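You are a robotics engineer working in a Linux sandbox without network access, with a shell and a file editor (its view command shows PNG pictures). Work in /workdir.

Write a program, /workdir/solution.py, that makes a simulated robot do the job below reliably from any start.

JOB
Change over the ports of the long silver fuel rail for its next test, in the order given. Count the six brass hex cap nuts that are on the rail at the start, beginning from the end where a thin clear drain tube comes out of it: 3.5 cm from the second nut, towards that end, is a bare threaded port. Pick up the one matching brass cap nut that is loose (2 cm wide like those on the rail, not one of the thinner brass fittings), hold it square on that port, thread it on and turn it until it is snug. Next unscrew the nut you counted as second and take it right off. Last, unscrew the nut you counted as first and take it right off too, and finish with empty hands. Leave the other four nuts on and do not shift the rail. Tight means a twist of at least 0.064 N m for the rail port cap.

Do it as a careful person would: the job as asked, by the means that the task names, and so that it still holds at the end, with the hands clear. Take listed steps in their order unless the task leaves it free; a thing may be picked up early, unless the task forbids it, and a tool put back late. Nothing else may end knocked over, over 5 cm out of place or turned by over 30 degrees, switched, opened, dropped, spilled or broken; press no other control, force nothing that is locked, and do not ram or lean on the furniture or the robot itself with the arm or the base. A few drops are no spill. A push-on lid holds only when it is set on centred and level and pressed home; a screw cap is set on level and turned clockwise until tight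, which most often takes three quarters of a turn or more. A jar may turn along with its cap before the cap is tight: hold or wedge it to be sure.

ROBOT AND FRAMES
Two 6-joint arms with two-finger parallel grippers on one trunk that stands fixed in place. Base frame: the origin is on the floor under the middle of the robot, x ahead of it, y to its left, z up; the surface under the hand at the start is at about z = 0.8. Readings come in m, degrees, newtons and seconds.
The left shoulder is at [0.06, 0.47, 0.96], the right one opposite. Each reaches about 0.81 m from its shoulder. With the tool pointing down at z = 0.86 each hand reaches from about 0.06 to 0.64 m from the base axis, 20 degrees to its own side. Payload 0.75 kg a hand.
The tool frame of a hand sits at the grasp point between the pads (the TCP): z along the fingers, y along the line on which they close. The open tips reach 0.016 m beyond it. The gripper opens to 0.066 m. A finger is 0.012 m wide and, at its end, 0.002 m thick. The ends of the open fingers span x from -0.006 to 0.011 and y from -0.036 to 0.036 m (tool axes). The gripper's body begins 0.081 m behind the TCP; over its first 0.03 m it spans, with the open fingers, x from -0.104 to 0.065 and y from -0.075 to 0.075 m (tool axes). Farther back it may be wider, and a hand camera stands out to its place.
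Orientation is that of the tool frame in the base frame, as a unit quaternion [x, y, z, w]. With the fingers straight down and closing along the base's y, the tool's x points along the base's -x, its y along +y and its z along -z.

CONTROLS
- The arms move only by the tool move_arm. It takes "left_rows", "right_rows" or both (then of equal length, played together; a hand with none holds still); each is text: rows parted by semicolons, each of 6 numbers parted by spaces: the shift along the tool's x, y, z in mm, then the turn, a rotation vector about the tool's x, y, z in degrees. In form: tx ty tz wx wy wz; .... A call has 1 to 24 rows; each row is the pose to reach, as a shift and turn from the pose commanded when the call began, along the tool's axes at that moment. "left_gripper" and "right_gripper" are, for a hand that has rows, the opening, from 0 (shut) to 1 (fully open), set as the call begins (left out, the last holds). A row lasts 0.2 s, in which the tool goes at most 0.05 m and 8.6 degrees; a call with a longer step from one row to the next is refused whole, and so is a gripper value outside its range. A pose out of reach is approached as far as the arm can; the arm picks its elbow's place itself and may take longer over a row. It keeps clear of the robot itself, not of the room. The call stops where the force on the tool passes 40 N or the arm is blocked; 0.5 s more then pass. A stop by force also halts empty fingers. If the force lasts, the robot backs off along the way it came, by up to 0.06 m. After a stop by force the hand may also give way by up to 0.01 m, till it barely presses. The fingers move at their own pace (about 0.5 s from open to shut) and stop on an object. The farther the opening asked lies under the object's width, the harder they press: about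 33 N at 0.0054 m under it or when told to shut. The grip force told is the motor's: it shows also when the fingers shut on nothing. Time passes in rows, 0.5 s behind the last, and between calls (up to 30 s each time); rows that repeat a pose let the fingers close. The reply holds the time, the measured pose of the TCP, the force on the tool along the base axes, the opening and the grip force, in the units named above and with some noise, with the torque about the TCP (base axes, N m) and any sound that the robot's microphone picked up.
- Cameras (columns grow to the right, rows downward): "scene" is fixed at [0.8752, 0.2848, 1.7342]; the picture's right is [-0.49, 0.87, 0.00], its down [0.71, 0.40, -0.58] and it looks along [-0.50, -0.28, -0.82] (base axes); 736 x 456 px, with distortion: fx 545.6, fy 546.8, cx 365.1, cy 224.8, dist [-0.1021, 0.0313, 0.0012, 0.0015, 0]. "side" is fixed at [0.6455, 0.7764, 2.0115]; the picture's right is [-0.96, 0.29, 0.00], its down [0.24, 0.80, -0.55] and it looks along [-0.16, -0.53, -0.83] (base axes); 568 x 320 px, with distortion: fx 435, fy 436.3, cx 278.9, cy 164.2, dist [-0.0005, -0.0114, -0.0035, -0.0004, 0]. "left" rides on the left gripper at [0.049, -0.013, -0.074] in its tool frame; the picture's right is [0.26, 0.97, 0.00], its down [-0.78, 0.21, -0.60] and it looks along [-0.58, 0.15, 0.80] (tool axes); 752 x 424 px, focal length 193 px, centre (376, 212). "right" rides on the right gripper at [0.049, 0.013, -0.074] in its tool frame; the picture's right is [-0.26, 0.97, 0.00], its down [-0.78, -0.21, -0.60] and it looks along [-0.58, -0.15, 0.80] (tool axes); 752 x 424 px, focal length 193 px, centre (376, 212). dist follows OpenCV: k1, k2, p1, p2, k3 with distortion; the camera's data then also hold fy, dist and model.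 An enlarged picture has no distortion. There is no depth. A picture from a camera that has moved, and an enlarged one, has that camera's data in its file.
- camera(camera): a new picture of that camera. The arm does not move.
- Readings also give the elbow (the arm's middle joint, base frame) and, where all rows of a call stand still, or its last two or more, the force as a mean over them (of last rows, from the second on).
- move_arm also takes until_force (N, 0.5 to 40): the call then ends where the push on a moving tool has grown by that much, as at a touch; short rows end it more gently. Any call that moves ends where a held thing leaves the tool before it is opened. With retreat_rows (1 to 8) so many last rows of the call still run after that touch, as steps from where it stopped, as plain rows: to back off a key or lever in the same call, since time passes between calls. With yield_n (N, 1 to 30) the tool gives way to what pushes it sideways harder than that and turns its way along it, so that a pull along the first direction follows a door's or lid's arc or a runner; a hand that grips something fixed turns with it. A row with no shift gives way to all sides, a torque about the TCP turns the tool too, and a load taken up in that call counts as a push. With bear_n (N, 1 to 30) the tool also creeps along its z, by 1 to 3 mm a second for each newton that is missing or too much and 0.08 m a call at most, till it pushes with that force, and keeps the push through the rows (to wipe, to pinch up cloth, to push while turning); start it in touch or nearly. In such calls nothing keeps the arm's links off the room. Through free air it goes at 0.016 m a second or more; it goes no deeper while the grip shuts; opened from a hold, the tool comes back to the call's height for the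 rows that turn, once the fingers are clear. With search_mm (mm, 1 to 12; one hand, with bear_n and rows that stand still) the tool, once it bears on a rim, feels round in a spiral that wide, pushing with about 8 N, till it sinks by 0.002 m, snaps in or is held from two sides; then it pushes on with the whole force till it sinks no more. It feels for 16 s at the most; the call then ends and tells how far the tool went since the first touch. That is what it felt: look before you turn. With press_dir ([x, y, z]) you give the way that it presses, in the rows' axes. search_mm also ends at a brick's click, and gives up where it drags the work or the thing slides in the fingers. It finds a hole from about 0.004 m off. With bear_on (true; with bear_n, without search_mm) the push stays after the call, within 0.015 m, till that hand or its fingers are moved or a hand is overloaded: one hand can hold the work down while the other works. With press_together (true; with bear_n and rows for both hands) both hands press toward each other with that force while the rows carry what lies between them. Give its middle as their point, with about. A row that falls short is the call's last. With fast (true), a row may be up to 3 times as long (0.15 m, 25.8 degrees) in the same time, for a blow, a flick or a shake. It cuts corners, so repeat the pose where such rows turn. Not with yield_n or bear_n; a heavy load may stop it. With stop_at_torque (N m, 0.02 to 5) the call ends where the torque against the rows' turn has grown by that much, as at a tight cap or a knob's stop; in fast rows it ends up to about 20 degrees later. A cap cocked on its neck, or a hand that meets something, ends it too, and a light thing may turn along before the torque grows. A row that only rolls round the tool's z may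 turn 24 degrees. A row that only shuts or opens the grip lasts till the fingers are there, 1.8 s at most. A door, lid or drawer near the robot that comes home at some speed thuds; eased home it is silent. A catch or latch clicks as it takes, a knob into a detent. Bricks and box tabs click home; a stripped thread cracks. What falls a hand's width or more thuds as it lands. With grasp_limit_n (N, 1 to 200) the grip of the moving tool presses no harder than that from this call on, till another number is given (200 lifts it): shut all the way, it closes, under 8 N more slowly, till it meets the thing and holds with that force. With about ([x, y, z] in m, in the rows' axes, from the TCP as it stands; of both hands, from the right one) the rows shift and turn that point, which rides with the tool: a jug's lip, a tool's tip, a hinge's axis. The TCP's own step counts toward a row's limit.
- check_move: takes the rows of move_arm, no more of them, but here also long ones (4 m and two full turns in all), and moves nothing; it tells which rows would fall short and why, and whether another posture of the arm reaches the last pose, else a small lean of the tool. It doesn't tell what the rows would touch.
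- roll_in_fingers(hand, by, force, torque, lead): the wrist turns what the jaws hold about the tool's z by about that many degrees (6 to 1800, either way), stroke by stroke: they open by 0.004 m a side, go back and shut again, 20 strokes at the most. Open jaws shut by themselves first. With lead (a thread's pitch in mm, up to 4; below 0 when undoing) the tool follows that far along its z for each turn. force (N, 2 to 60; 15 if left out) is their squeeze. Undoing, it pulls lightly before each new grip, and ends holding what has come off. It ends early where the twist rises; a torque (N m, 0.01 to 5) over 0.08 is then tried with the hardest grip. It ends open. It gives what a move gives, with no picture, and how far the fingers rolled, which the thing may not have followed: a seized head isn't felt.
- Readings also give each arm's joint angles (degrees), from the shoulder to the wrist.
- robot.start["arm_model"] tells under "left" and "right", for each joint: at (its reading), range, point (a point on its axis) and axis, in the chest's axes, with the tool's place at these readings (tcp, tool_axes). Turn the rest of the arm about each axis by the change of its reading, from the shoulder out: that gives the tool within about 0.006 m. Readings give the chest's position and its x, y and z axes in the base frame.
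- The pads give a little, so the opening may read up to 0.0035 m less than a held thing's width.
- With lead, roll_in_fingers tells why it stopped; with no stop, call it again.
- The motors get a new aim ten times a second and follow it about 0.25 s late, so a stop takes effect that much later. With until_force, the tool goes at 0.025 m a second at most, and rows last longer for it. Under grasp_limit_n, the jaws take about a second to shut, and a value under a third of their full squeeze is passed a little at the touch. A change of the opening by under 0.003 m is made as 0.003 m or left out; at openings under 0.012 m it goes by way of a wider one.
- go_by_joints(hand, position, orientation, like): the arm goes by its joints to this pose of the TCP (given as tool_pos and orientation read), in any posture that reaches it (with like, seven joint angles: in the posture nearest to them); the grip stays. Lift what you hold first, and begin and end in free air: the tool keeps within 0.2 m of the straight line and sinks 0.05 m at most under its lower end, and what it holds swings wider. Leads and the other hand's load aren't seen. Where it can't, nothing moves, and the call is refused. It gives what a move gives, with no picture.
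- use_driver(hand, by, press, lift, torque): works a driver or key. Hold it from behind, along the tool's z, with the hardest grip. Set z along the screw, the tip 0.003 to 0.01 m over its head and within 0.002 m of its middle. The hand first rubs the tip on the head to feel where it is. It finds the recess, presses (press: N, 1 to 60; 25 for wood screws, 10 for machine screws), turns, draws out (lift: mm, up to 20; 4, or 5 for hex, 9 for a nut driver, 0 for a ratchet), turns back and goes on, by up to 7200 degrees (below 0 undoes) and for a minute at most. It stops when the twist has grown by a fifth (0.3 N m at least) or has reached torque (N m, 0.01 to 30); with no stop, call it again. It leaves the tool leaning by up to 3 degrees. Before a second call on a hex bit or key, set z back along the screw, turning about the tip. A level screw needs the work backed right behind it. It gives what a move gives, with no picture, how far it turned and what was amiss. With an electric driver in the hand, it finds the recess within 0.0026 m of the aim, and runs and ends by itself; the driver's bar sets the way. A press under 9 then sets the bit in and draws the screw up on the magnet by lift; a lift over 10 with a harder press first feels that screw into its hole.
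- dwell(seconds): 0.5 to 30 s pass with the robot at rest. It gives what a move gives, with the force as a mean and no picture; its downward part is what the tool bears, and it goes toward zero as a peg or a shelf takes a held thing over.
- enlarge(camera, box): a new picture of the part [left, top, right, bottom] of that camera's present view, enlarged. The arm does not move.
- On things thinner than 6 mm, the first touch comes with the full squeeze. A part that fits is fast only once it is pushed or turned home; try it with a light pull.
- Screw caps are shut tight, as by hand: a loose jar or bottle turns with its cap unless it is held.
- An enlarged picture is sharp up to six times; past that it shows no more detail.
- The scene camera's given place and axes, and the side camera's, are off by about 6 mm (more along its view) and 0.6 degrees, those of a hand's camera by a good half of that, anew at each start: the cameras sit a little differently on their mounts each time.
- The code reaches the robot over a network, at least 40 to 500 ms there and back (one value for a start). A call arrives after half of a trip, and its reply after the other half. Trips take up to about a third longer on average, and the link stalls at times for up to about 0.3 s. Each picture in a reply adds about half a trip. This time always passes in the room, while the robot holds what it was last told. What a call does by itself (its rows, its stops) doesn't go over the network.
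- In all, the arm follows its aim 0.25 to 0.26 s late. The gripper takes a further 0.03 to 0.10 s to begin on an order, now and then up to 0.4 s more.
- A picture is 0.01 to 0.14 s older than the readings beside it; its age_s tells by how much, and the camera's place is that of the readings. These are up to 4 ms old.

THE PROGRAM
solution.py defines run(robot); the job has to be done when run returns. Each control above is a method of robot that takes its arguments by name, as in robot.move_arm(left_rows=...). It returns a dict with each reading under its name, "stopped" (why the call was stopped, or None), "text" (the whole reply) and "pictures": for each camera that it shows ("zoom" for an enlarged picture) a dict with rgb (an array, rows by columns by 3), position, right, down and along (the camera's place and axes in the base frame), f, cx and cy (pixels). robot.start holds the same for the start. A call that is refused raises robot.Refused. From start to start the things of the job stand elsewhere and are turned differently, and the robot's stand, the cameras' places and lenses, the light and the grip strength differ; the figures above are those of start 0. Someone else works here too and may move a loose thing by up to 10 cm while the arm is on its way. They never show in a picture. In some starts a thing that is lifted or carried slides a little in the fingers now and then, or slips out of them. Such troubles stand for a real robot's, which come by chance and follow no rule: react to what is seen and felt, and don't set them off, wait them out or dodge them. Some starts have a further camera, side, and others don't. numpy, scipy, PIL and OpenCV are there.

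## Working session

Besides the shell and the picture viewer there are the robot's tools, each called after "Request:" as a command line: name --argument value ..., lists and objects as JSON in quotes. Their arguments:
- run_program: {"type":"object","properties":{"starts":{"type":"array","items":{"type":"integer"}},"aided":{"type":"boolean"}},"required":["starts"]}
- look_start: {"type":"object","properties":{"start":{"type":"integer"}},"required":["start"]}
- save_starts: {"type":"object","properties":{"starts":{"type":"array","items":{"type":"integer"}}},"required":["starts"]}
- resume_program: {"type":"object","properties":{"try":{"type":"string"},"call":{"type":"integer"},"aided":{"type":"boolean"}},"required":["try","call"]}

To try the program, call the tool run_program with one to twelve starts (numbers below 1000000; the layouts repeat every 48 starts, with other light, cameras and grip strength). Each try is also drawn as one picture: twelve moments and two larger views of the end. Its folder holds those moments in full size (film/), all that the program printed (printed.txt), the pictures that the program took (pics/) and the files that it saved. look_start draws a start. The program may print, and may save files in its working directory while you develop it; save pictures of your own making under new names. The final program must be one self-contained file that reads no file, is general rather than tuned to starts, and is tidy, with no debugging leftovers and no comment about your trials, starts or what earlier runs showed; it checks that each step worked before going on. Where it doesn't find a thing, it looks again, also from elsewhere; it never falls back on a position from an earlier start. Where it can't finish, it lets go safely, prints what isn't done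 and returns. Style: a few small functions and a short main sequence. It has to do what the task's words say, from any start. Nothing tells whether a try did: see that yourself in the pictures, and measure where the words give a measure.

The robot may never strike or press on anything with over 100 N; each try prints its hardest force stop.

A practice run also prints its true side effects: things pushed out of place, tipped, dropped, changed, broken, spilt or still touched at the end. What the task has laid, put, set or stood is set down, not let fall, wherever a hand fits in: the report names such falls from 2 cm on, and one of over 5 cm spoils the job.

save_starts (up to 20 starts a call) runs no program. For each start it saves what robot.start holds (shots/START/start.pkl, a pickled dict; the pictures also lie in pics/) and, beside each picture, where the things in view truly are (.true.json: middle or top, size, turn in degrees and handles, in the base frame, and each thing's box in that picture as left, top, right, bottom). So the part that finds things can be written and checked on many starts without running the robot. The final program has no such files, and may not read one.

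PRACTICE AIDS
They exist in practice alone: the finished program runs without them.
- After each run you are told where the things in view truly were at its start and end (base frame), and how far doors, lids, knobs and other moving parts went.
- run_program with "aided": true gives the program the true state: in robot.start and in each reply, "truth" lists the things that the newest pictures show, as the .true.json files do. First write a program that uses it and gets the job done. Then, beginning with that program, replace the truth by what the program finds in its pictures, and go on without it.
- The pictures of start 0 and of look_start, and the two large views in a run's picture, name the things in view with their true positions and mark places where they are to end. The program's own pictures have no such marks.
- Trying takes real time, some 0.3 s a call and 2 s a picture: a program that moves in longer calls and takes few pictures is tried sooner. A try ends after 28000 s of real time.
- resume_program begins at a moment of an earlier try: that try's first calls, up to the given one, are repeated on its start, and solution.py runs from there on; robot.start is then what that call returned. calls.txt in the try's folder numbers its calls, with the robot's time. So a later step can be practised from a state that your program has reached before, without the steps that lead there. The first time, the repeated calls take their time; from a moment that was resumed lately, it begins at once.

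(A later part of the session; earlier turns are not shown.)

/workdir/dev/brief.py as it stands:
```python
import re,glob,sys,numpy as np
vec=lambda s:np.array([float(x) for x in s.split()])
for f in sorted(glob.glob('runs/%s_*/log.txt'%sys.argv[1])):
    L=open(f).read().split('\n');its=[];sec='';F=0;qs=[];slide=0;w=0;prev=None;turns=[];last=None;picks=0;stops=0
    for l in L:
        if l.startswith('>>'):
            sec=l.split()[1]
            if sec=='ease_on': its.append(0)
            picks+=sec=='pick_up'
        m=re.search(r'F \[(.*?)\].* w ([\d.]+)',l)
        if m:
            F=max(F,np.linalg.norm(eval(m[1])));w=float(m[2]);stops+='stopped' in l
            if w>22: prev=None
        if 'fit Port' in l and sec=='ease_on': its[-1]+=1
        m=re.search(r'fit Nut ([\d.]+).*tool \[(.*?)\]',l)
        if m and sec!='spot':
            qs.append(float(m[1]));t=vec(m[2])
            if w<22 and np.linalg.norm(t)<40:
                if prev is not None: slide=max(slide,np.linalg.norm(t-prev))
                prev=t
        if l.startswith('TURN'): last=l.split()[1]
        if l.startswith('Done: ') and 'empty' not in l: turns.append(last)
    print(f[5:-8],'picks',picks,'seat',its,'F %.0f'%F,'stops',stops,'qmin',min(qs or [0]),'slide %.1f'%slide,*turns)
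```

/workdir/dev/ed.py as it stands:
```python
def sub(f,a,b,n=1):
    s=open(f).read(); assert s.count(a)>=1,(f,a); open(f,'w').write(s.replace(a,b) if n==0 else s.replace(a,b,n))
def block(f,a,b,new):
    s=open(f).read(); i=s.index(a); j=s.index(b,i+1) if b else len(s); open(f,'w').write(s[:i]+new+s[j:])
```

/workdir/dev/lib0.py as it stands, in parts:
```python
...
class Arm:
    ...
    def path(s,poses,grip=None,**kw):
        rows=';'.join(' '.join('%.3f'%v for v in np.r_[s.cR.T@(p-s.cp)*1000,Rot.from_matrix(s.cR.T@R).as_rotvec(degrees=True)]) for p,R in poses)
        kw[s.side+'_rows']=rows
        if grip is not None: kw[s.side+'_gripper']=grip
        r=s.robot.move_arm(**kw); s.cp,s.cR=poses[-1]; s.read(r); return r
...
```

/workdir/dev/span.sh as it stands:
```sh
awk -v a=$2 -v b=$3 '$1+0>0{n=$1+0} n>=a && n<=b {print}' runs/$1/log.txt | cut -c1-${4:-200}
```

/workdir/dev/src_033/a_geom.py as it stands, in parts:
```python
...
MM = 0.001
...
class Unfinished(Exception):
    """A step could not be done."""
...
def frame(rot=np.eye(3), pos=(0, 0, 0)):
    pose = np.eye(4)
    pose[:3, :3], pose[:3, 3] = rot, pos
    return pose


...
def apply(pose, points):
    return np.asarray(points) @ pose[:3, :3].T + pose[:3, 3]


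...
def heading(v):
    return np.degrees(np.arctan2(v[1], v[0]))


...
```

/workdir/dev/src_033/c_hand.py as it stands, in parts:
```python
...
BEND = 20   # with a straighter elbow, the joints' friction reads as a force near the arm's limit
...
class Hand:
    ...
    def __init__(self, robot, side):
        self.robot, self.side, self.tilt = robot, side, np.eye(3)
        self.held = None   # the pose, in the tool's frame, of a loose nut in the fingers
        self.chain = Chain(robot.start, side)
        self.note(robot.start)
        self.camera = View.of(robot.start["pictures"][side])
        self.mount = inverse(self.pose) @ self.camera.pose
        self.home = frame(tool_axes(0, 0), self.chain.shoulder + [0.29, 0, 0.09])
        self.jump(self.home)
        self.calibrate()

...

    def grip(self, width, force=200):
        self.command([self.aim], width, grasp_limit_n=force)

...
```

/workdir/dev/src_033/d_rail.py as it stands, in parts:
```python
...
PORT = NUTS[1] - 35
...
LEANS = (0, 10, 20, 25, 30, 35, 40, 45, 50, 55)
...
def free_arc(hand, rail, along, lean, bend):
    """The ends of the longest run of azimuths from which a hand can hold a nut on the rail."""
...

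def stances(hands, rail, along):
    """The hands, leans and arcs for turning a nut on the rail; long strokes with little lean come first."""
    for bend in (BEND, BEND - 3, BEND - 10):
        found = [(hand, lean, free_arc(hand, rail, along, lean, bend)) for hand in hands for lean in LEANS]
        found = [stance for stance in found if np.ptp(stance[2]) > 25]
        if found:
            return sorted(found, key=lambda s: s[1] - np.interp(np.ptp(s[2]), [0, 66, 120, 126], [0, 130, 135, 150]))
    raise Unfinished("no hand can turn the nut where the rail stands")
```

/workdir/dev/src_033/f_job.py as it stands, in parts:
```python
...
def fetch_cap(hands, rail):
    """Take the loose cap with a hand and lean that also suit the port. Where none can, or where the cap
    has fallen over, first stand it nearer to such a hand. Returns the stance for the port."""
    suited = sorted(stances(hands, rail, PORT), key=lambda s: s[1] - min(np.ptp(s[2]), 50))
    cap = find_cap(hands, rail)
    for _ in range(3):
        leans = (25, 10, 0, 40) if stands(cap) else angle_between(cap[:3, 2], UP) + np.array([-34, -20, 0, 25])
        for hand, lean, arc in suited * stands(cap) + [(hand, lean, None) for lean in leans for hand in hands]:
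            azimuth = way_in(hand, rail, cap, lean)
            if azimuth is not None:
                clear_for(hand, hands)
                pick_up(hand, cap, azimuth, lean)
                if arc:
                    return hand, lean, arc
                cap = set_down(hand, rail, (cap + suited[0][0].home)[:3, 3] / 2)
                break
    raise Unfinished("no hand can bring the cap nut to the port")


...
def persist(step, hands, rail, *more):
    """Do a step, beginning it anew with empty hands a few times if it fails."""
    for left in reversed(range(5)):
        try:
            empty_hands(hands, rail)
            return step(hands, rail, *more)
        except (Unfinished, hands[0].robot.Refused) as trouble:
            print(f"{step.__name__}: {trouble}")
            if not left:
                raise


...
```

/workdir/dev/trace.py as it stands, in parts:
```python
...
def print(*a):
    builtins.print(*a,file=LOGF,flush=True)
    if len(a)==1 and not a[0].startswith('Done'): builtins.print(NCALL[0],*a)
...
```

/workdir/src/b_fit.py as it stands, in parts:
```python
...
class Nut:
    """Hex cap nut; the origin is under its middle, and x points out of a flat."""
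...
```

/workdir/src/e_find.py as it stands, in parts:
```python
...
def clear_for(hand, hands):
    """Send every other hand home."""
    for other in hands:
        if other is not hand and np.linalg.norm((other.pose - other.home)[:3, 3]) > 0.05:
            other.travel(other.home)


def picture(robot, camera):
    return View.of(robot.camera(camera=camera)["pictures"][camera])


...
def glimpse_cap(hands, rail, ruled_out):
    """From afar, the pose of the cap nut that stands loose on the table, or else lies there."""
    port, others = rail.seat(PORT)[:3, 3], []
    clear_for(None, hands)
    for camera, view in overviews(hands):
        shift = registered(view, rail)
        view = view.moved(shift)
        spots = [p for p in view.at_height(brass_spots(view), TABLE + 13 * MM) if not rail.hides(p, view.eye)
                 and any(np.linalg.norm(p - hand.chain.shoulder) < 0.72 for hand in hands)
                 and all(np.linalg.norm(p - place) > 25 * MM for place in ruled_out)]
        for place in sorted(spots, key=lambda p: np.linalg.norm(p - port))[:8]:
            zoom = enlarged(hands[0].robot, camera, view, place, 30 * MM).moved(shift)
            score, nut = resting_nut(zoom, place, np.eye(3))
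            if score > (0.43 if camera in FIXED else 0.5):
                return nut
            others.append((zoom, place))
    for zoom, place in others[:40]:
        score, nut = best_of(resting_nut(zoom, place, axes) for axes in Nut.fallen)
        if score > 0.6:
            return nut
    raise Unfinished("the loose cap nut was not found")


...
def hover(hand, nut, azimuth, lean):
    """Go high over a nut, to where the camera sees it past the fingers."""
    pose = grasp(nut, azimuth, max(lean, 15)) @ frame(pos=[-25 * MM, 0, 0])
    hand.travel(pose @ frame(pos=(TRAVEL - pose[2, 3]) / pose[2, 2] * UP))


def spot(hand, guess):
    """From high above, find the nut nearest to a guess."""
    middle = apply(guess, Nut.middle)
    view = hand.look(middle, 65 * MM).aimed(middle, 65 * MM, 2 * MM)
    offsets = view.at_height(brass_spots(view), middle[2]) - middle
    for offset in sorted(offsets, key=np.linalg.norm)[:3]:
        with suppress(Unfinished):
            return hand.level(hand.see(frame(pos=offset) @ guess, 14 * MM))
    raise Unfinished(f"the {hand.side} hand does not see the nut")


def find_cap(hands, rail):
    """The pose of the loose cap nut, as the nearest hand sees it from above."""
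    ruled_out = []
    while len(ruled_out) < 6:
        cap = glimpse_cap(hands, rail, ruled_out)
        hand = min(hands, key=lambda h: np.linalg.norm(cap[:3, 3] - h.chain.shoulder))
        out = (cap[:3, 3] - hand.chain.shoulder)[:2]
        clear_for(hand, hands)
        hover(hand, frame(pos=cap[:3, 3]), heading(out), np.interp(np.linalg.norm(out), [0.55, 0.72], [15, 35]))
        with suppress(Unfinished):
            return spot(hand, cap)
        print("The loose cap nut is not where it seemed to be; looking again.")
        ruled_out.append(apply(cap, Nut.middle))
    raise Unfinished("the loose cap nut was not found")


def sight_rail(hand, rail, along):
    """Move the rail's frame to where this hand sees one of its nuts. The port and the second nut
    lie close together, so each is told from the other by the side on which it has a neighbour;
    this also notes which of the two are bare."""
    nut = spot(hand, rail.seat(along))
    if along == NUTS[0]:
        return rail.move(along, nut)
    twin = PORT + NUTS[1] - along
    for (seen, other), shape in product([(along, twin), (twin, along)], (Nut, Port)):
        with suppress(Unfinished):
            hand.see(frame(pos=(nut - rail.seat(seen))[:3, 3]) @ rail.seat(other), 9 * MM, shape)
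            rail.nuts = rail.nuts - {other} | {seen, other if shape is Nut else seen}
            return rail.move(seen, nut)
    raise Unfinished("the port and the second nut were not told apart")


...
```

View /workdir/dev/m.png

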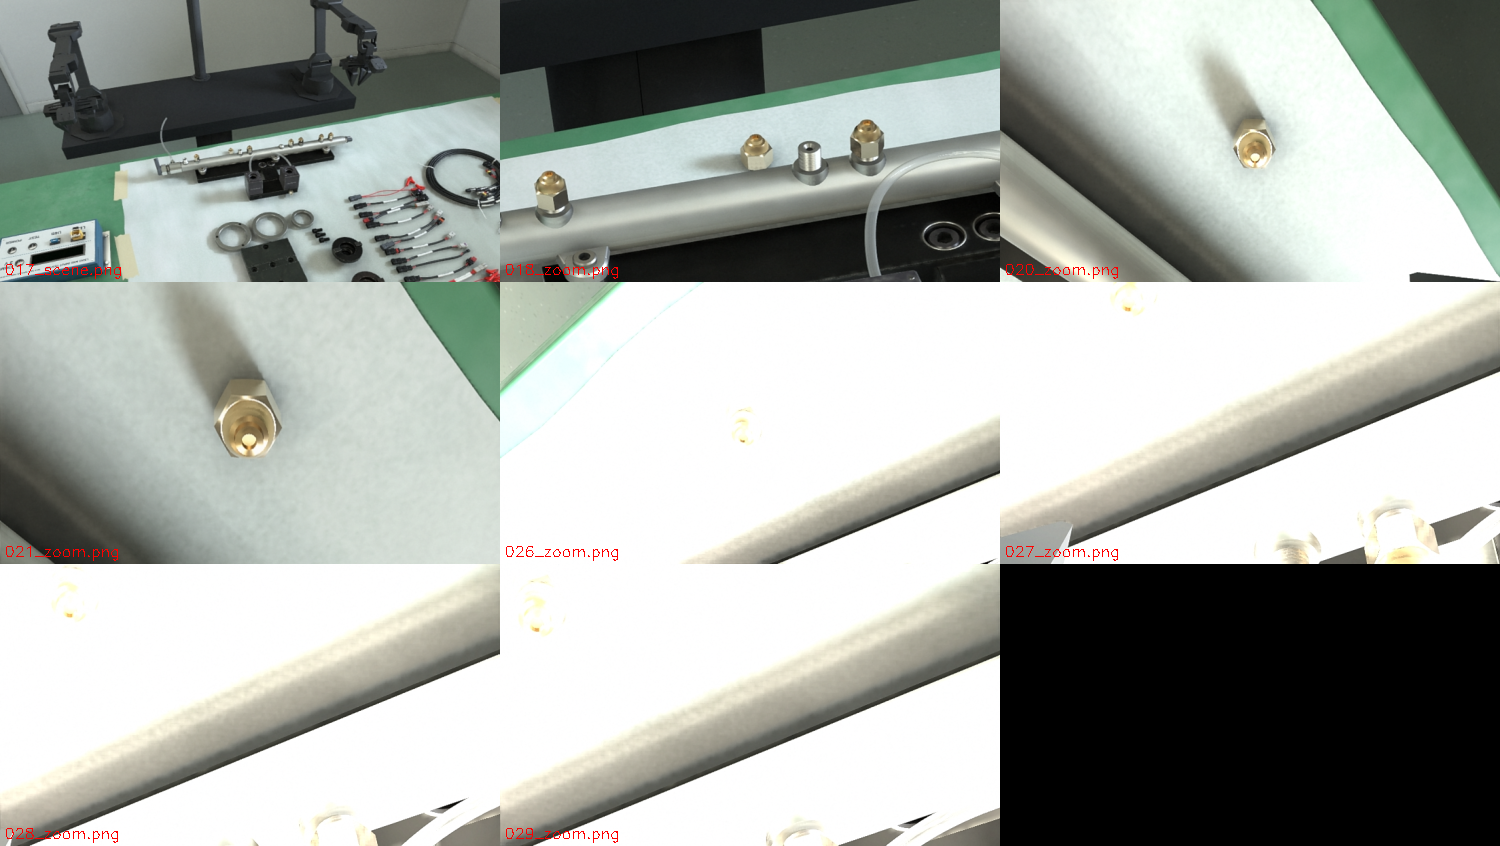

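```bash
cd /workdir; python3 - <<'E'
import sys;sys.path.insert(0,'dev')
from ed import *
f='src/c_hand.py'
sub(f,'''        self.held = None   # the pose, in the tool's frame, of a loose nut in the fingers
''','''        self.held = None    # the pose, in the tool's frame, of a loose nut in the fingers
        self.handicap = 0   # grows when a step fails with this hand; weighs like degrees of lean
''')
sub(f,'''    def grip(self, width, force=200):''','''    def is_out(self):
        return np.linalg.norm((self.pose - self.home)[:3, 3]) > 0.05

    def grip(self, width, force=200):''')
f='src/d_rail.py'
block(f,'def stances','\n\n' if False else None,'''def stances(hands, rail, along, worth=([0, 66, 120, 126], [0, 130, 135, 150])):
    """The hands, leans and arcs for turning a nut on the rail, the best first. `worth` tables
    how many degrees of lean an arc of a given length makes up for."""
    for bend in (BEND, BEND - 3, BEND - 10):
        found = [(hand, lean, free_arc(hand, rail, along, lean, bend)) for hand in hands for lean in LEANS]
        found = [stance for stance in found if np.ptp(stance[2]) > 25]
        if found:
            return sorted(found, key=lambda s: s[0].handicap + s[1] - np.interp(np.ptp(s[2]), *worth))
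    raise Unfinished("no hand can turn the nut where the rail stands")


''')
f='src/e_find.py'
sub(f,'''other is not hand and np.linalg.norm((other.pose - other.home)[:3, 3]) > 0.05:''','''other is not hand and other.is_out():''')
sub(f,'''def picture(robot, camera):''','''def in_reach(hands, place):
    """The hands that may get to a place, the nearest first."""
    away = {hand: np.linalg.norm(place - hand.chain.shoulder) for hand in hands}
    return sorted((hand for hand in hands if away[hand] < 0.73), key=away.get)


def picture(robot, camera):''')
sub(f,'''                 and any(np.linalg.norm(p - hand.chain.shoulder) < 0.72 for hand in hands)
                 and all(np.linalg.norm(p - place) > 25 * MM for place in ruled_out)]''','''                 and in_reach(hands, p) and all(np.linalg.norm(p - place) > 25 * MM for place in ruled_out)]''')
block(f,'def find_cap','def sight_rail','''def find_cap(hands, rail):
    """The pose of the loose cap nut, as a hand sees it from above."""
    ruled_out = []
    while len(ruled_out) < 6:
        cap = glimpse_cap(hands, rail, ruled_out)
        middle = apply(cap, Nut.middle)
        for hand in in_reach(hands, middle):
            out = (middle - hand.chain.shoulder)[:2]
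            clear_for(hand, hands)
            hover(hand, frame(pos=cap[:3, 3]), heading(out), np.interp(np.linalg.norm(out), [0.55, 0.72], [15, 35]))
            with suppress(Unfinished):
                return spot(hand, cap)
        print("The loose cap nut is not where it seemed to be; looking again.")
        ruled_out.append(middle)
    raise Unfinished("the loose cap nut was not found")


''')
sub(f,'''    for offset in sorted(offsets, key=np.linalg.norm)[:3]:''','''    for offset in [*sorted(offsets, key=np.linalg.norm)[:3], np.zeros(3)]:''')
f='src/f_job.py'
sub(f,'''sorted(stances(hands, rail, PORT), key=lambda s: s[1] - min(np.ptp(s[2]), 50))''','''stances(hands, rail, PORT, worth=([0, 50], [0, 50]))''')
sub(f,'''    """Do a step, beginning it anew with empty hands a few times if it fails."""''','''    """Do a step. If it fails, begin it anew with empty hands a few times, favouring the other hand more each time."""''')
sub(f,'''            print(f"{step.__name__}: {trouble}")
''','''            print(f"{step.__name__}: {trouble}")
            for hand in hands:
                hand.handicap += 25 * hand.is_out()
''')
E
tail -5 src/d_rail.py | cat -A | cut -c1-80; tail -4 src/e_find.py | cat -A | cut -c1-80;  tail -4 src/c_hand.py | cat -A | cut -c1-80; cat dev/lint.py; grep -n "0\.72" src/*; bash dev/build.sh
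```

```text
        if found:$
            return sorted(found, key=lambda s: s[0].handicap + s[1] - np.interp(
    raise Unfinished("no hand can turn the nut where the rail stands")$
$
$
                return goal$
    raise Unfinished("there is no free place for the nut")$
$
$
    reply = robot.enlarge(camera=camera, box=[int(v) for v in np.r_[at - extent,
    return View.of(reply["pictures"]["zoom"])$
$
$
import ast,sys,builtins
t=ast.parse(open(sys.argv[1]).read())
defs={n.name for n in ast.walk(t) if isinstance(n,(ast.FunctionDef,ast.ClassDef))}
stored={n.attr for n in ast.walk(t) if isinstance(n,ast.Attribute) and isinstance(n.ctx,ast.Store)}
glob={n.id for b in t.body if not isinstance(b,ast.FunctionDef) for n in ast.walk(b) if isinstance(n,ast.Name) and isinstance(n.ctx,ast.Store) and not isinstance(b,ast.ClassDef)}
glob|={a.asname or a.name for n in ast.walk(t) if isinstance(n,(ast.Import,ast.ImportFrom)) for a in n.names}|{b.name for b in t.body if isinstance(b,(ast.FunctionDef,ast.ClassDef))}|set(dir(builtins))
cls={n.id for b in t.body if isinstance(b,ast.ClassDef) for s in b.body if isinstance(s,ast.Assign) for n in ast.walk(s) if isinstance(n,ast.Name)}
for n in ast.walk(t):
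    if isinstance(n,ast.Attribute):
        o=n.value.id if isinstance(n.value,ast.Name) else getattr(n.value,'attr','')
        if o in('rail','hand','self','wrench','view','chain','other','Nut','Port','shape','zoom') and n.attr not in defs|stored|cls|{'__name__'}: print('LINT attr',n.lineno,o,n.attr)
fs=[b for b in t.body if isinstance(b,ast.FunctionDef)]+[m for b in t.body if isinstance(b,ast.ClassDef) for m in b.body if isinstance(m,ast.FunctionDef)]
sig={}
for f in fs:
    loc={n.id for n in ast.walk(f) if isinstance(n,ast.Name) and isinstance(n.ctx,ast.Store)}|{n.arg for n in ast.walk(f) if isinstance(n,ast.arg)}|{n.name for n in ast.walk(f) if isinstance(n,(ast.FunctionDef,ast.ExceptHandler))}
    for n in ast.walk(f):
        if isinstance(n,ast.Name) and n.id not in loc|glob: print('LINT name',n.lineno,n.id)
    a=[x.arg for x in f.args.args if x.arg not in('self','cls')];sig.setdefault(f.name,[]).append((len(a)-len(f.args.defaults),99 if f.args.vararg or f.args.kwarg else len(a)))
for n in ast.walk(t):
    if isinstance(n,ast.Call) and not any(isinstance(a,ast.Starred) for a in n.args):
        k=getattr(n.func,'id',getattr(n.func,'attr',''));c=len(n.args)+len(n.keywords)
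        if k in sig and k!='lower' and not any(lo<=c<=hi for lo,hi in sig[k]): print('LINT args',n.lineno,k)
src/e_find.py:116:            hover(hand, frame(pos=cap[:3, 3]), heading(out), np.interp(np.linalg.norm(out), [0.55, 0.72], [15, 35]))
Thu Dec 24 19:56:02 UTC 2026
```

Request:
run_program --starts '[156]'

```text
start 156: the program ran to its end; ended at 571 s after 429 calls; force stops 0; side effects: none; picture: runs/036_start156/film.png
truly, at the start (base frame, m): fuel rail assembly middle [0.514, 0.074, 0.844], turned 177.0 degrees; rail port cap middle [0.43, 0.047, 0.879], turned 177.0 degrees; rail port cap middle [0.437, 0.196, 0.879], turned 177.0 degrees; rail port cap middle [0.438, 0.232, 0.879], turned 177.0 degrees; holder drain tube middle [0.493, 0.108, 0.845]; rail port cap middle [0.35, 0.0, 0.811], turned -90.0 degrees; rail port cap middle [0.423, -0.134, 0.879], turned 177.0 degrees; rail drain tube middle [0.246, -0.225, 0.838]; rail port cap middle [0.441, 0.309, 0.879], turned 177.0 degrees; rail port cap middle [0.443, 0.345, 0.879], turned 177.0 degrees
truly, at the end (base frame, m): fuel rail assembly middle [0.514, 0.074, 0.844], turned 177.0 degrees; rail port cap middle [0.443, 0.345, 0.879], turned 177.0 degrees; rail port cap middle [0.441, 0.309, 0.879], turned 177.0 degrees; rail port cap middle [0.438, 0.232, 0.879], turned 177.0 degrees; rail port cap middle [0.437, 0.196, 0.879], turned 177.0 degrees; rail drain tube middle [0.246, -0.225, 0.837]; socket latch button middle [0.65, -0.515, 0.883], slid to -0.0 (shut 0.0, open 0.004); test key middle [0.658, -0.639, 0.863], slid to -0.0 (shut 0.0, open 0.002); rail port cap middle [0.581, 0.248, 0.811], turned 13.0 degrees; crocodile clip middle [0.685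, 0.527, 0.804], turned -90.0 degrees; rail port cap middle [0.536, -0.173, 0.811], turned -112.0 degrees; power key middle [0.658, -0.694, 0.863], slid to -0.0 (shut 0.0, open 0.002); clip jaw lever middle [0.685, 0.54, 0.804], turned to -0.0 degrees (shut 0.0, open 26.0); two-clip lead middle [0.705, 0.427, 0.802]; holder drain tube middle [0.493, 0.108, 0.845]; two-clip lead middle [0.711, 0.425, 0.803]
truly, parts that move: clip jaw lever turns from 0 (shut) to 26 (open) degrees: -0 at the start, -0 to -0 on the way, -0 at the end; clip jaw lever turns from 0 (shut) to 26 (open) degrees: -0 at the start, -0 to -0 on the way, -0 at the end; socket latch button slides from 0 (shut) to 4 (open) mm: -0 at the start, -0 to -0 on the way, -0 at the end; test key slides from 0 (shut) to 2 (open) mm: -0 at the start, -0 to -0 on the way, -0 at the end; clip jaw lever turns from 0 (shut) to 26 (open) degrees: -0 at the start, -0 to -0 on the way, -0 at the end; power key slides from 0 (shut) to 2 (open) mm: -0 at the start, -0 to -0 on the way, -0 at the end; ohm key slides from 0 (shut) to 2 (open) mm: -0 at the start, -0 to -0 on the way, -0 at the end
27 cap_port: the left hand does not see the nut
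231 The cap nut came tight after 735 degrees.
REAL 1320 s
```

```bash
cd /workdir; python3 dev/brief.py 036; grep -n "STANCE" runs/036_start156/log.txt | cut -c1-130; bash dev/span.sh 036_start156 20 45 170
```

```text
036_start156 picks 2 seat [15] F 34 stops 0 qmin 0.53 slide 10.3 -735 955 832
6:<< STANCE [('left', 10, array([-114.,   18.])), ('left', 20, array([-114.,   18.]))]
16:<< STANCE [('left', 20, array([-105.,    3.])), ('right', 20, array([19., 85.]))]
34:<< STANCE [('left', 10, array([-115.,   17.])), ('left', 20, array([-115.,   17.]))]
44:<< STANCE [('right', 20, array([16., 88.])), ('right', 25, array([  4., 100.]))]
130:<< STANCE [('right', 20, array([19., 85.])), ('right', 25, array([  4., 100.]))]
139:<< STANCE [('right', 20, array([20., 86.])), ('right', 25, array([  5., 101.]))]
318:<< STANCE [('left', 10, array([-115.,   17.])), ('left', 20, array([-115.,   17.]))]
328:<< STANCE [('left', 10, array([-115.,   17.])), ('left', 20, array([-115.,   17.]))]
456:<< STANCE [('right', 0, array([-24., 108.])), ('right', 10, array([-24., 108.]))]
465:<< STANCE [('right', 0, array([-23., 109.])), ('right', 10, array([-23., 109.]))]
  20 r t21 [ 354.1 -468.6 1041.7] az 0 strain [-19.6 443.7 -48.9] F [15.5, 0.2, 4.5] Tz 0.0 w 66.1 0.0  
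>> pick_up [-48.54, 20.0]
  21 l t22 [ 351.9  469.4 1042.5] az -0 strain [ 2.1 -0.5  1. ] F [9.0, -0.3, 1.5] Tz -0.03 w 24.6 0.0  
  22 l t24 [322.8  30.7 992.1] az -48 strain [ 31.2 438.2  51.4] F [-9.1, 15.5, -4.2] Tz 0.03 w 24.6 0.0  
>> spot []
  24   fit Nut 0.07 [408.6   6.4 789.2] tilt [ 0.3 -1.9] yaw -14.8 d [ -2.9   4.1 -15.5] tool [ -7.3  46.7 216.5] ax [-19.9  -0.7]
  25   fit Nut 0.10 [395.8  14.3 797. ] tilt [ 2.5 -0. ] yaw -12.4 d [-15.5  -7.5  -7.7] tool [  3.8  42.4 204.6] ax [-20.    2.2]
  26   fit Nut 0.09 [417.   41.3 778.6] tilt [-1.   0.9] yaw -2.1 d [  3.5   6.7 -26.1] tool [ 15.5  76.  220.3] ax [-17.    0.3]
  27   fit Nut 0.25 [350.2  -6.  800.6] tilt [-0.3  1.9] yaw -19.4 d [ 0.9 -3.3 -4.1] tool [ 17.   -5.2 196.1] ax [-16.8   1.4]
cap_port: the left hand does not see the nut
>> stances [181.7]
<< STANCE [('left', 10, array([-115.,   17.])), ('left', 20, array([-115.,   17.]))]
  28 l t30 [323.5  29.  993. ] az -48 strain [-0.7  1.7 -0.9] F [-4.7, 9.9, -1.4] Tz 0.01 w 24.6 0.1  
  29 l t31 [425.3  50.3 991.5] az -49 strain [-102.5  -19.6    0.6] F [-15.5, 18.5, -7.8] Tz 0.03 w 24.6 0.0  
>> sight_rail [181.7]
>> spot []
  31   fit Nut 0.58 [430.4  44.6 870.6] tilt [-0.4 -0.1] yaw -7.9 d [1.3 0.1 0.6] tool [ 21.6  -0.  119.2] ax [-13.8  -0.3]
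  32   fit Nut 0.30 [431.7   8.9 850.1] tilt [-0.  0.] yaw -29.6 d [  2.9  -0.4 -20.5] tool [ -0.6 -21.8 145.9] ax [-13.7  -0.3]
  33   fit Port 0.52 [427.2  11.7 872.4] tilt [-0.5  0.1] yaw 29.0 d [-1.6  2.4  1.8] tool [ -1.  -23.4 123. ] ax [-13.4  -0.6]
>> place_cap []
>> stances [146.7]
<< STANCE [('right', 20, array([16., 88.])), ('right', 25, array([  4., 100.]))]
>> find_cap []
  34 l t36 [ 354.3  469.3 1043.6] az -0 strain [  71.  -419.   -52.1] F [13.9, -1.1, 3.1] Tz 0.01 w 24.6 0.2  
  36   fit Nut 0.57 [352.9  -3.8 806. ] tilt [ 0.1 -0.7] yaw -17.0 d [ 9.6 -0.1  6. ] 
  37 r t39 [333.1 -26.4 992.7] az 58 strain [  21.  -442.2   49. ] F [-10.1, -16.5, -4.5] Tz -0.01 w 66.1 0.1  
>> spot []
  39   fit Nut 0.63 [349.3  -2.  804.5] tilt [-0.1 -0.1] yaw -18.7 d [-1.5 -1.2  4.5] tool [ 16.   -1.5 189.7] ax [-13.5   0.2]
>> pick_up [71.332, 20.0]
  40 r t41 [333.6 -25.3 993.2] az 58 strain [-0.5 -1.1 -0.5] F [-11.0, -18.0, -4.5] Tz 0.0 w 24.9 0.1  
  41 r t42 [336.9 -37.5 977.6] az 71 strain [-3.8 11.1 15.1] F [12.7, 18.8, 2.4] Tz 0.08 w 24.9 0.2  
>> spot []
  43   fit Nut 0.67 [350.3  -2.1 804.4] tilt [-0.2  0.2] yaw -19.2 d [ 0.1 -1.4 -0.1] tool [ 15.1  -2.7 176.6] ax [-17.4   0.8]
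  44 r t45 [348.2  -3.1 908.9] az 71 strain [ 0.8 -0.2 -2.2] F [-10.3, -15.7, 0.8] Tz 0.05 w 24.9 0.1  
  45   fit Nut 0.72 [348.8  -0.4 804.1] tilt [0.5 0.1] yaw -18.7 d [-0.8  1.  -0.3] tool [32.8  0.  99.5] ax [-19.9  -0.3]
```

```bash
cd /workdir; sed -n 395,458p runs/036_start156/log.txt | cut -c1-165; for i in 144 145 146 147 148 149 150 152; do :; done; grep -c . runs/036_start156/log.txt
```

```text
 287 l t360 [430.2  43.3 891.4] az -102 strain [ 0.3  0.1 -0.1] F [-17.6, 19.2, -0.1] Tz 0.08 w 16.2 23.7  
 288 l t365 [431.4  42.3 895.7] az 16 strain [ 0.2 -0.2 -1. ] F [-16.7, 24.9, -0.2] Tz -0.12 w 16.2 23.9  
 289   fit Nut 0.66 [430.4  42.  874.4] tilt [0.1 0.4] yaw -13.8 d [-0.2  0.2 -0.1] tool [ 4.9  0.1 20.7] ax [-10.8  -0. ]
TURN 714 0.1 0.0
 290 l t367 [431.2  42.8 897.2] az 17 strain [ 0.4 -0.7  3.5] F [1.9, -0.5, -10.4] Tz 0.0 w 16.2 23.4  
 291   fit Nut 0.61 [430.5  42.4 874.6] tilt [-0.1  0.8] yaw -14.6 d [ 0.5 -0.1 -1.4] tool [ 4.7 -0.2 22.1] ax [-10.3   0.7]
 292 l t369 [431.1  42.9 897.5] az 17 strain [ 0.4 -1.2  7.7] F [-10.0, 16.2, -21.1] Tz -0.14 w 16.2 23.6  
 293   fit Nut 0.61 [430.4  42.7 874.5] tilt [0.3 0.3] yaw -13.4 d [ 0.   0.2 -0.4] tool [ 4.8 -0.  22.5] ax [-10.4   0.2]
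 294 l t370 [430.9  42.5 897.8] az 17 strain [ 0.3 -0.3 -0.3] F [-4.3, 7.6, -3.1] Tz 0.03 w 16.2 23.3  
>> Wrench.take_hold [1.0, 28.0]
 295 l t371 [431.1  40.9 897.9] az 17 strain [ 0.1  1.3 -0.4] F [-1.0, 1.5, -1.9] Tz -0.07 w 25.2 0.0  
 296 l t376 [430.4  45.7 891. ] az -104 strain [-0.  -0.2  0.1] F [-17.5, 19.2, -2.0] Tz 0.03 w 25.2 0.1  
>> line_up [-103.816, 10.0]
 297   fit Nut 0.69 [430.2  44.8 870.6] tilt [ 0.4 -0.5] yaw -13.0 d [-0.1  0.3  0.4] tool [ 2.5  0.2 20.3] ax [-9.8  0.1]
 298 l t378 [430.5  45.6 891.1] az -104 strain [-0.1  0.1 -0.1] F [-7.4, 8.1, -0.1] Tz -0.01 w 16.2 24.2  
 299 l t382 [429.   41.6 894.9] az 17 strain [ 0.1  0.4 -0.4] F [-15.7, 23.0, -3.5] Tz -0.08 w 16.2 24.2  
 300   fit Nut 0.68 [430.1  41.6 874.5] tilt [-0.9  0.4] yaw -13.4 d [-0.1 -0.1  0.1] tool [ 2.7 -0.1 20.3] ax [-9.8  0.1]
TURN 835 1.1 0.0
 301 l t384 [429.3  42.  899.3] az 17 strain [-0.2  0.   1.2] F [0.1, 2.2, -9.5] Tz -0.12 w 16.2 23.6  
 302   fit Nut 0.66 [430.3  42.1 878.9] tilt [-0.6  0.2] yaw -13.2 d [ 0. -0.  0.] tool [ 2.7 -0.1 20.2] ax [-9.8  0. ]
 303 l t386 [428.2  41.1 907.1] az 17 strain [ 0.7  0.5 -0.6] F [-3.8, 7.4, -9.1] Tz -0.07 w 14.0 23.4  
 304   fit Nut 0.56 [430.7  42.1 876.6] tilt [ 0.5 -0.4] yaw -11.3 d [  1.5   0.9 -10.1] tool [ 2.7  0.4 30.5] ax [-10.4  -0.9]
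 305 l t388 [428.3  41.  906.3] az 17 strain [-0.7 -0.3 -1.3] F [2.5, -2.1, -2.2] Tz -0.07 w 14.0 23.4  
>> Wrench.take_hold [1.0, 28.0]
 306 l t389 [427.4  40.  906.8] az 17 strain [ 0.2  0.7 -1.8] F [-6.0, 10.2, -5.3] Tz -0.12 w 24.9 0.1  
 307 l t393 [430.5  45.1 890.8] az -103 strain [-0.   0.1 -0.7] F [-18.2, 18.4, -3.0] Tz 0.01 w 24.9 0.0  
>> line_up [-103.398, 10.0]
 308   fit Nut 0.70 [430.   44.7 870.7] tilt [ 0.3 -0.5] yaw -12.6 d [-0.2 -0.1  0.1] tool [ 2.8 -0.3 19.9] ax [-9.8  0.2]
 309 l t395 [430.9  44.6 890.3] az -104 strain [-0.4  0.5  0.5] F [4.2, -5.0, 5.7] Tz 0.01 w 16.2 25.5  
 310 l t399 [429.7  42.5 894.3] az 17 strain [-0.4  1.2 -0.6] F [-13.2, 20.3, -3.4] Tz -0.05 w 16.2 25.6  
 311   fit Nut 0.69 [430.4  42.2 874.6] tilt [-0.9  1.6] yaw -12.8 d [-0.1  0.6 -0.1] tool [ 3.1 -0.1 19.4] ax [-10.1   0.5]
TURN 955 1.1 0.0
 312 l t401 [429.4  42.7 897.3] az 17 strain [-0.1  1.   2.4] F [-0.1, 2.4, -10.9] Tz -0.11 w 16.2 26.0  
 313   fit Nut 0.67 [430.1  42.3 877.6] tilt [-0.9  1.6] yaw -13.7 d [ 0.1 -0.1 -0. ] tool [ 3.1 -0.2 19.4] ax [-10.1   0.8]
 314 l t403 [429.   43.1 903.9] az 17 strain [0.6 0.5 1.4] F [-2.7, 3.5, -9.6] Tz -0.07 w 16.2 25.6  
 315   fit Nut 0.69 [429.7  42.9 884.2] tilt [-0.9  1.2] yaw -13.0 d [ 0.1  0.1 -0. ] tool [ 2.9 -0.1 19.5] ax [-9.8  0.5]
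 316 l t405 [429.9  41.7 910.3] az 17 strain [0.4 1.2 1. ] F [-9.4, 13.0, -6.1] Tz -0.01 w 16.2 25.4  
 317   fit Nut 0.67 [430.7  41.7 890.6] tilt [-1.2  0.7] yaw -12.7 d [ 0.1  0.2 -0. ] tool [ 2.7  0.1 19.6] ax [-9.3  0. ]
 318 l t408 [429.2  43.4 936.5] az 17 strain [ 1.1 -0.5 -0.2] F [-3.8, 2.2, -8.3] Tz -0.05 w 16.2 25.4  
 319   fit Nut 0.67 [429.8  43.2 916.8] tilt [-0.6  1.2] yaw -12.1 d [-0.2 -0.2  0. ] tool [ 3.  -0.  19.5] ax [-9.9  0.4]
Done: take off the second nut.
>> set_down []
 321 l t410 [414.9  60.  989.4] az 17 strain [-0.   2.8 -0.5] F [17.2, -22.3, 3.2] Tz -0.03 w 16.2 25.5  
 322 l t412 [570.9 247.9 986.9] az -23 strain [-156.  -185.1    2. ] F [-20.4, 9.5, -4.9] Tz 0.03 w 16.2 25.3  
 323 l t414 [582.1 245.7 851.1] az -23 strain [-2.5 -0.6 -1.4] F [5.7, -2.8, 5.9] Tz 0.01 w 16.2 25.7  
 324   fit Nut 0.66 [583.7 246.  830.2] tilt [-0.7 -1.3] yaw 9.1 d [ 1.1  0.4 -1.1] tool [ 2.3  0.7 20.8] ax [-10.1  -1. ]
>> lower []
 325 l t416 [577.4 244.4 834.1] az -24 strain [-1.3  0.2 -2.6] F [4.7, -2.8, 5.5] Tz 0.02 w 16.2 25.6  
 326 l t417 [577.2 245.  828.6] az -24 strain [ 0.2 -0.6  2.5] F [-2.7, -0.6, 4.4] Tz 0.01 w 16.2 25.6  
 327 l t418 [577.8 245.3 827.1] az -24 strain [-0.4 -0.9  1. ] F [5.0, -3.3, 4.6] Tz -0.04 w 16.2 25.5  
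 328 l t419 [577.8 245.2 824. ] az -24 strain [-0.4 -0.8  1.1] F [5.8, -2.8, 5.5] Tz 0.0 w 16.2 25.9  
 329 l t420 [577.3 245.9 820.3] az -24 strain [ 0.1 -1.5  1.8] F [-3.8, 0.4, 4.6] Tz -0.02 w 16.2 25.7  
 330 l t421 [577.7 245.6 820. ] az -24 strain [-0.3 -1.2 -0.9] F [-1.1, 0.5, 7.8] Tz 0.01 w 16.2 25.6  
 331 l t422 [578.4 245.3 820. ] az -24 strain [-1.  -0.9 -3.9] F [2.6, -1.0, 11.7] Tz 0.04 w 16.2 25.8  
 332 l t423 [578.9 245.1 820. ] az -24 strain [-1.5 -0.7 -6.9] F [3.8, -2.2, 13.4] Tz 0.02 w 16.2 25.7  
 333 l t424 [579.  245.1 820. ] az -24 strain [-0.1  0.  -0. ] F [-5.4, 1.1, 6.4] Tz -0.02 w 16.2 26.2  
 334 l t425 [577.8 245.8 818. ] az -24 strain [ 1.1 -0.7  2. ] F [-17.3, 6.6, 2.8] Tz 0.01 w 25.2 0.0  
 335 l t426 [577.8 246.2 853.4] az -24 strain [ 1.1 -1.1  1.6] F [-3.3, 1.0, -8.8] Tz 0.01 w 25.2 0.1  
 336   fit Nut 0.53 [578.7 245.2 800.5] tilt [ 1.4 -1.2] yaw 9.0 d [-1.7  0.4  1.3] tool [ 7.9  0.5 52.4] ax [-11.7  -1.6]
>> take_off [0.0]
>> stances [0.0]
<< STANCE [('right', 0, array([-24., 108.])), ('right', 10, array([-24., 108.]))]
 337 l t430 [570.3 248.8 998.6] az -24 strain [-0.4  0.1 -1.4] F [-5.5, 3.1, -9.0] Tz 0.03 w 25.2 0.0  
 338 l t431 [ 353.7  469.2 1043. ] az -0 strain [ 216.2 -220.3  -45.8] F [13.2, -0.7, 4.2] Tz -0.06 w 25.2 0.1  
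576
```

```bash
cd /workdir; cat src/[a-f]_*.py > solution.py; python3 dev/lint.py solution.py; md5sum solution.py; wc -l solution.py; awk 'length>120' solution.py; cp -r src dev/src_036
```

```text
8d920de922f5d51563b573237c3dbca0  solution.py
1186 solution.py
```

Request:
save_starts --starts '[192,193,194,195,196,197,198,199,200,201,202,203,204,205,206,207,208,209,210,211]'

```text
shots/192: start.pkl, pics/000_scene.true.json, pics/000_right.true.json, pics/000_left.true.json, pics/000_side.true.json
shots/193: start.pkl, pics/000_scene.true.json, pics/000_right.true.json, pics/000_left.true.json, pics/000_side.true.json
shots/194: start.pkl, pics/000_scene.true.json, pics/000_right.true.json, pics/000_left.true.json, pics/000_side.true.json
shots/195: start.pkl, pics/000_scene.true.json, pics/000_right.true.json, pics/000_left.true.json, pics/000_side.true.json
shots/196: start.pkl, pics/000_scene.true.json, pics/000_right.true.json, pics/000_left.true.json, pics/000_side.true.json
shots/197: start.pkl, pics/000_scene.true.json, pics/000_right.true.json, pics/000_left.true.json, pics/000_side.true.json
shots/198: start.pkl, pics/000_scene.true.json, pics/000_right.true.json, pics/000_left.true.json, pics/000_side.true.json
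shots/199: start.pkl, pics/000_scene.true.json, pics/000_right.true.json, pics/000_left.true.json, pics/000_side.true.json
shots/200: start.pkl, pics/000_scene.true.json, pics/000_right.true.json, pics/000_left.true.json, pics/000_side.true.json
shots/201: start.pkl, pics/000_scene.true.json, pics/000_right.true.json, pics/000_left.true.json, pics/000_side.true.json
shots/202: start.pkl, pics/000_scene.true.json, pics/000_right.true.json, pics/000_left.true.json, pics/000_side.true.json
shots/203: start.pkl, pics/000_scene.true.json, pics/000_right.true.json, pics/000_left.true.json, pics/000_side.true.json
shots/204: start.pkl, pics/000_scene.true.json, pics/000_right.true.json, pics/000_left.true.json, pics/000_side.true.json
shots/205: start.pkl, pics/000_scene.true.json, pics/000_right.true.json, pics/000_left.true.json, pics/000_side.true.json
shots/206: start.pkl, pics/000_scene.true.json, pics/000_right.true.json, pics/000_left.true.json, pics/000_side.true.json
shots/207: start.pkl, pics/000_scene.true.json, pics/000_right.true.json, pics/000_left.true.json, pics/000_side.true.json
shots/208: start.pkl, pics/000_scene.true.json, pics/000_right.true.json, pics/000_left.true.json, pics/000_side.true.json
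shots/209: start.pkl, pics/000_scene.true.json, pics/000_right.true.json, pics/000_left.true.json, pics/000_side.true.json
shots/210: start.pkl, pics/000_scene.true.json, pics/000_right.true.json, pics/000_left.true.json, pics/000_side.true.json
shots/211: start.pkl, pics/000_scene.true.json, pics/000_right.true.json, pics/000_left.true.json, pics/000_side.true.json
```

Request:
save_starts --starts '[212,213,214,215,216,217,218,219,220,221,222,223,224,225,226,227,240,241,242,243]'

```text
shots/212: start.pkl, pics/000_scene.true.json, pics/000_right.true.json, pics/000_left.true.json, pics/000_side.true.json
shots/213: start.pkl, pics/000_scene.true.json, pics/000_right.true.json, pics/000_left.true.json, pics/000_side.true.json
shots/214: start.pkl, pics/000_scene.true.json, pics/000_right.true.json, pics/000_left.true.json, pics/000_side.true.json
shots/215: start.pkl, pics/000_scene.true.json, pics/000_right.true.json, pics/000_left.true.json, pics/000_side.true.json
shots/216: start.pkl, pics/000_scene.true.json, pics/000_right.true.json, pics/000_left.true.json, pics/000_side.true.json
shots/217: start.pkl, pics/000_scene.true.json, pics/000_right.true.json, pics/000_left.true.json, pics/000_side.true.json
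shots/218: start.pkl, pics/000_scene.true.json, pics/000_right.true.json, pics/000_left.true.json, pics/000_side.true.json
shots/219: start.pkl, pics/000_scene.true.json, pics/000_right.true.json, pics/000_left.true.json, pics/000_side.true.json
shots/220: start.pkl, pics/000_scene.true.json, pics/000_right.true.json, pics/000_left.true.json, pics/000_side.true.json
shots/221: start.pkl, pics/000_scene.true.json, pics/000_right.true.json, pics/000_left.true.json, pics/000_side.true.json
shots/222: start.pkl, pics/000_scene.true.json, pics/000_right.true.json, pics/000_left.true.json, pics/000_side.true.json
shots/223: start.pkl, pics/000_scene.true.json, pics/000_right.true.json, pics/000_left.true.json, pics/000_side.true.json
shots/224: start.pkl, pics/000_scene.true.json, pics/000_right.true.json, pics/000_left.true.json, pics/000_side.true.json
shots/225: start.pkl, pics/000_scene.true.json, pics/000_right.true.json, pics/000_left.true.json, pics/000_side.true.json
shots/226: start.pkl, pics/000_scene.true.json, pics/000_right.true.json, pics/000_left.true.json, pics/000_side.true.json
shots/227: start.pkl, pics/000_scene.true.json, pics/000_right.true.json, pics/000_left.true.json, pics/000_side.true.json
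shots/240: start.pkl, pics/000_scene.true.json, pics/000_right.true.json, pics/000_left.true.json, pics/000_side.true.json
shots/241: start.pkl, pics/000_scene.true.json, pics/000_right.true.json, pics/000_left.true.json, pics/000_side.true.json
shots/242: start.pkl, pics/000_scene.true.json, pics/000_right.true.json, pics/000_left.true.json, pics/000_side.true.json
shots/243: start.pkl, pics/000_scene.true.json, pics/000_right.true.json, pics/000_left.true.json, pics/000_side.true.json
```

Request:
save_starts --starts '[244,245,246,247,248,249,250,251,252,253,254,255,256,257,258,259,260,261,262,263]'

```text
shots/244: start.pkl, pics/000_scene.true.json, pics/000_right.true.json, pics/000_left.true.json, pics/000_side.true.json
shots/245: start.pkl, pics/000_scene.true.json, pics/000_right.true.json, pics/000_left.true.json, pics/000_side.true.json
shots/246: start.pkl, pics/000_scene.true.json, pics/000_right.true.json, pics/000_left.true.json, pics/000_side.true.json
shots/247: start.pkl, pics/000_scene.true.json, pics/000_right.true.json, pics/000_left.true.json, pics/000_side.true.json
shots/248: start.pkl, pics/000_scene.true.json, pics/000_right.true.json, pics/000_left.true.json, pics/000_side.true.json
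shots/249: start.pkl, pics/000_scene.true.json, pics/000_right.true.json, pics/000_left.true.json, pics/000_side.true.json
shots/250: start.pkl, pics/000_scene.true.json, pics/000_right.true.json, pics/000_left.true.json, pics/000_side.true.json
shots/251: start.pkl, pics/000_scene.true.json, pics/000_right.true.json, pics/000_left.true.json, pics/000_side.true.json
shots/252: start.pkl, pics/000_scene.true.json, pics/000_right.true.json, pics/000_left.true.json, pics/000_side.true.json
shots/253: start.pkl, pics/000_scene.true.json, pics/000_right.true.json, pics/000_left.true.json, pics/000_side.true.json
shots/254: start.pkl, pics/000_scene.true.json, pics/000_right.true.json, pics/000_left.true.json, pics/000_side.true.json
shots/255: start.pkl, pics/000_scene.true.json, pics/000_right.true.json, pics/000_left.true.json, pics/000_side.true.json
shots/256: start.pkl, pics/000_scene.true.json, pics/000_right.true.json, pics/000_left.true.json, pics/000_side.true.json
shots/257: start.pkl, pics/000_scene.true.json, pics/000_right.true.json, pics/000_left.true.json, pics/000_side.true.json
shots/258: start.pkl, pics/000_scene.true.json, pics/000_right.true.json, pics/000_left.true.json, pics/000_side.true.json
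shots/259: start.pkl, pics/000_scene.true.json, pics/000_right.true.json, pics/000_left.true.json, pics/000_side.true.json
shots/260: start.pkl, pics/000_scene.true.json, pics/000_right.true.json, pics/000_left.true.json, pics/000_side.true.json
shots/261: start.pkl, pics/000_scene.true.json, pics/000_right.true.json, pics/000_left.true.json, pics/000_side.true.json
shots/262: start.pkl, pics/000_scene.true.json, pics/000_right.true.json, pics/000_left.true.json, pics/000_side.true.json
shots/263: start.pkl, pics/000_scene.true.json, pics/000_right.true.json, pics/000_left.true.json, pics/000_side.true.json
```

Request:
save_starts --starts '[264,265,266,267,268,269,270,271,272,273,274,275,288,289,290,291,292,293,294,295]'

```text
shots/264: start.pkl, pics/000_scene.true.json, pics/000_right.true.json, pics/000_left.true.json, pics/000_side.true.json
shots/265: start.pkl, pics/000_scene.true.json, pics/000_right.true.json, pics/000_left.true.json, pics/000_side.true.json
shots/266: start.pkl, pics/000_scene.true.json, pics/000_right.true.json, pics/000_left.true.json, pics/000_side.true.json
shots/267: start.pkl, pics/000_scene.true.json, pics/000_right.true.json, pics/000_left.true.json, pics/000_side.true.json
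shots/268: start.pkl, pics/000_scene.true.json, pics/000_right.true.json, pics/000_left.true.json, pics/000_side.true.json
shots/269: start.pkl, pics/000_scene.true.json, pics/000_right.true.json, pics/000_left.true.json, pics/000_side.true.json
shots/270: start.pkl, pics/000_scene.true.json, pics/000_right.true.json, pics/000_left.true.json, pics/000_side.true.json
shots/271: start.pkl, pics/000_scene.true.json, pics/000_right.true.json, pics/000_left.true.json, pics/000_side.true.json
shots/272: start.pkl, pics/000_scene.true.json, pics/000_right.true.json, pics/000_left.true.json, pics/000_side.true.json
shots/273: start.pkl, pics/000_scene.true.json, pics/000_right.true.json, pics/000_left.true.json, pics/000_side.true.json
shots/274: start.pkl, pics/000_scene.true.json, pics/000_right.true.json, pics/000_left.true.json, pics/000_side.true.json
shots/275: start.pkl, pics/000_scene.true.json, pics/000_right.true.json, pics/000_left.true.json, pics/000_side.true.json
shots/288: start.pkl, pics/000_scene.true.json, pics/000_right.true.json, pics/000_left.true.json, pics/000_side.true.json
shots/289: start.pkl, pics/000_scene.true.json, pics/000_right.true.json, pics/000_left.true.json, pics/000_side.true.json
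shots/290: start.pkl, pics/000_scene.true.json, pics/000_right.true.json, pics/000_left.true.json, pics/000_side.true.json
shots/291: start.pkl, pics/000_scene.true.json, pics/000_right.true.json, pics/000_left.true.json, pics/000_side.true.json
shots/292: start.pkl, pics/000_scene.true.json, pics/000_right.true.json, pics/000_left.true.json, pics/000_side.true.json
shots/293: start.pkl, pics/000_scene.true.json, pics/000_right.true.json, pics/000_left.true.json, pics/000_side.true.json
shots/294: start.pkl, pics/000_scene.true.json, pics/000_right.true.json, pics/000_left.true.json, pics/000_side.true.json
shots/295: start.pkl, pics/000_scene.true.json, pics/000_right.true.json, pics/000_left.true.json, pics/000_side.true.json
```

Request:
save_starts --starts '[296,297,298,299,300,301,302,303,304,305,306,307,308,309,310,311,312,313,314,315]'

```text
shots/296: start.pkl, pics/000_scene.true.json, pics/000_right.true.json, pics/000_left.true.json, pics/000_side.true.json
shots/297: start.pkl, pics/000_scene.true.json, pics/000_right.true.json, pics/000_left.true.json, pics/000_side.true.json
shots/298: start.pkl, pics/000_scene.true.json, pics/000_right.true.json, pics/000_left.true.json, pics/000_side.true.json
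shots/299: start.pkl, pics/000_scene.true.json, pics/000_right.true.json, pics/000_left.true.json, pics/000_side.true.json
shots/300: start.pkl, pics/000_scene.true.json, pics/000_right.true.json, pics/000_left.true.json, pics/000_side.true.json
shots/301: start.pkl, pics/000_scene.true.json, pics/000_right.true.json, pics/000_left.true.json, pics/000_side.true.json
shots/302: start.pkl, pics/000_scene.true.json, pics/000_right.true.json, pics/000_left.true.json, pics/000_side.true.json
shots/303: start.pkl, pics/000_scene.true.json, pics/000_right.true.json, pics/000_left.true.json, pics/000_side.true.json
shots/304: start.pkl, pics/000_scene.true.json, pics/000_right.true.json, pics/000_left.true.json, pics/000_side.true.json
shots/305: start.pkl, pics/000_scene.true.json, pics/000_right.true.json, pics/000_left.true.json, pics/000_side.true.json
shots/306: start.pkl, pics/000_scene.true.json, pics/000_right.true.json, pics/000_left.true.json, pics/000_side.true.json
shots/307: start.pkl, pics/000_scene.true.json, pics/000_right.true.json, pics/000_left.true.json, pics/000_side.true.json
shots/308: start.pkl, pics/000_scene.true.json, pics/000_right.true.json, pics/000_left.true.json, pics/000_side.true.json
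shots/309: start.pkl, pics/000_scene.true.json, pics/000_right.true.json, pics/000_left.true.json, pics/000_side.true.json
shots/310: start.pkl, pics/000_scene.true.json, pics/000_right.true.json, pics/000_left.true.json, pics/000_side.true.json
shots/311: start.pkl, pics/000_scene.true.json, pics/000_right.true.json, pics/000_left.true.json, pics/000_side.true.json
shots/312: start.pkl, pics/000_scene.true.json, pics/000_right.true.json, pics/000_left.true.json, pics/000_side.true.json
shots/313: start.pkl, pics/000_scene.true.json, pics/000_right.true.json, pics/000_left.true.json, pics/000_side.true.json
shots/314: start.pkl, pics/000_scene.true.json, pics/000_right.true.json, pics/000_left.true.json, pics/000_side.true.json
shots/315: start.pkl, pics/000_scene.true.json, pics/000_right.true.json, pics/000_left.true.json, pics/000_side.true.json
```

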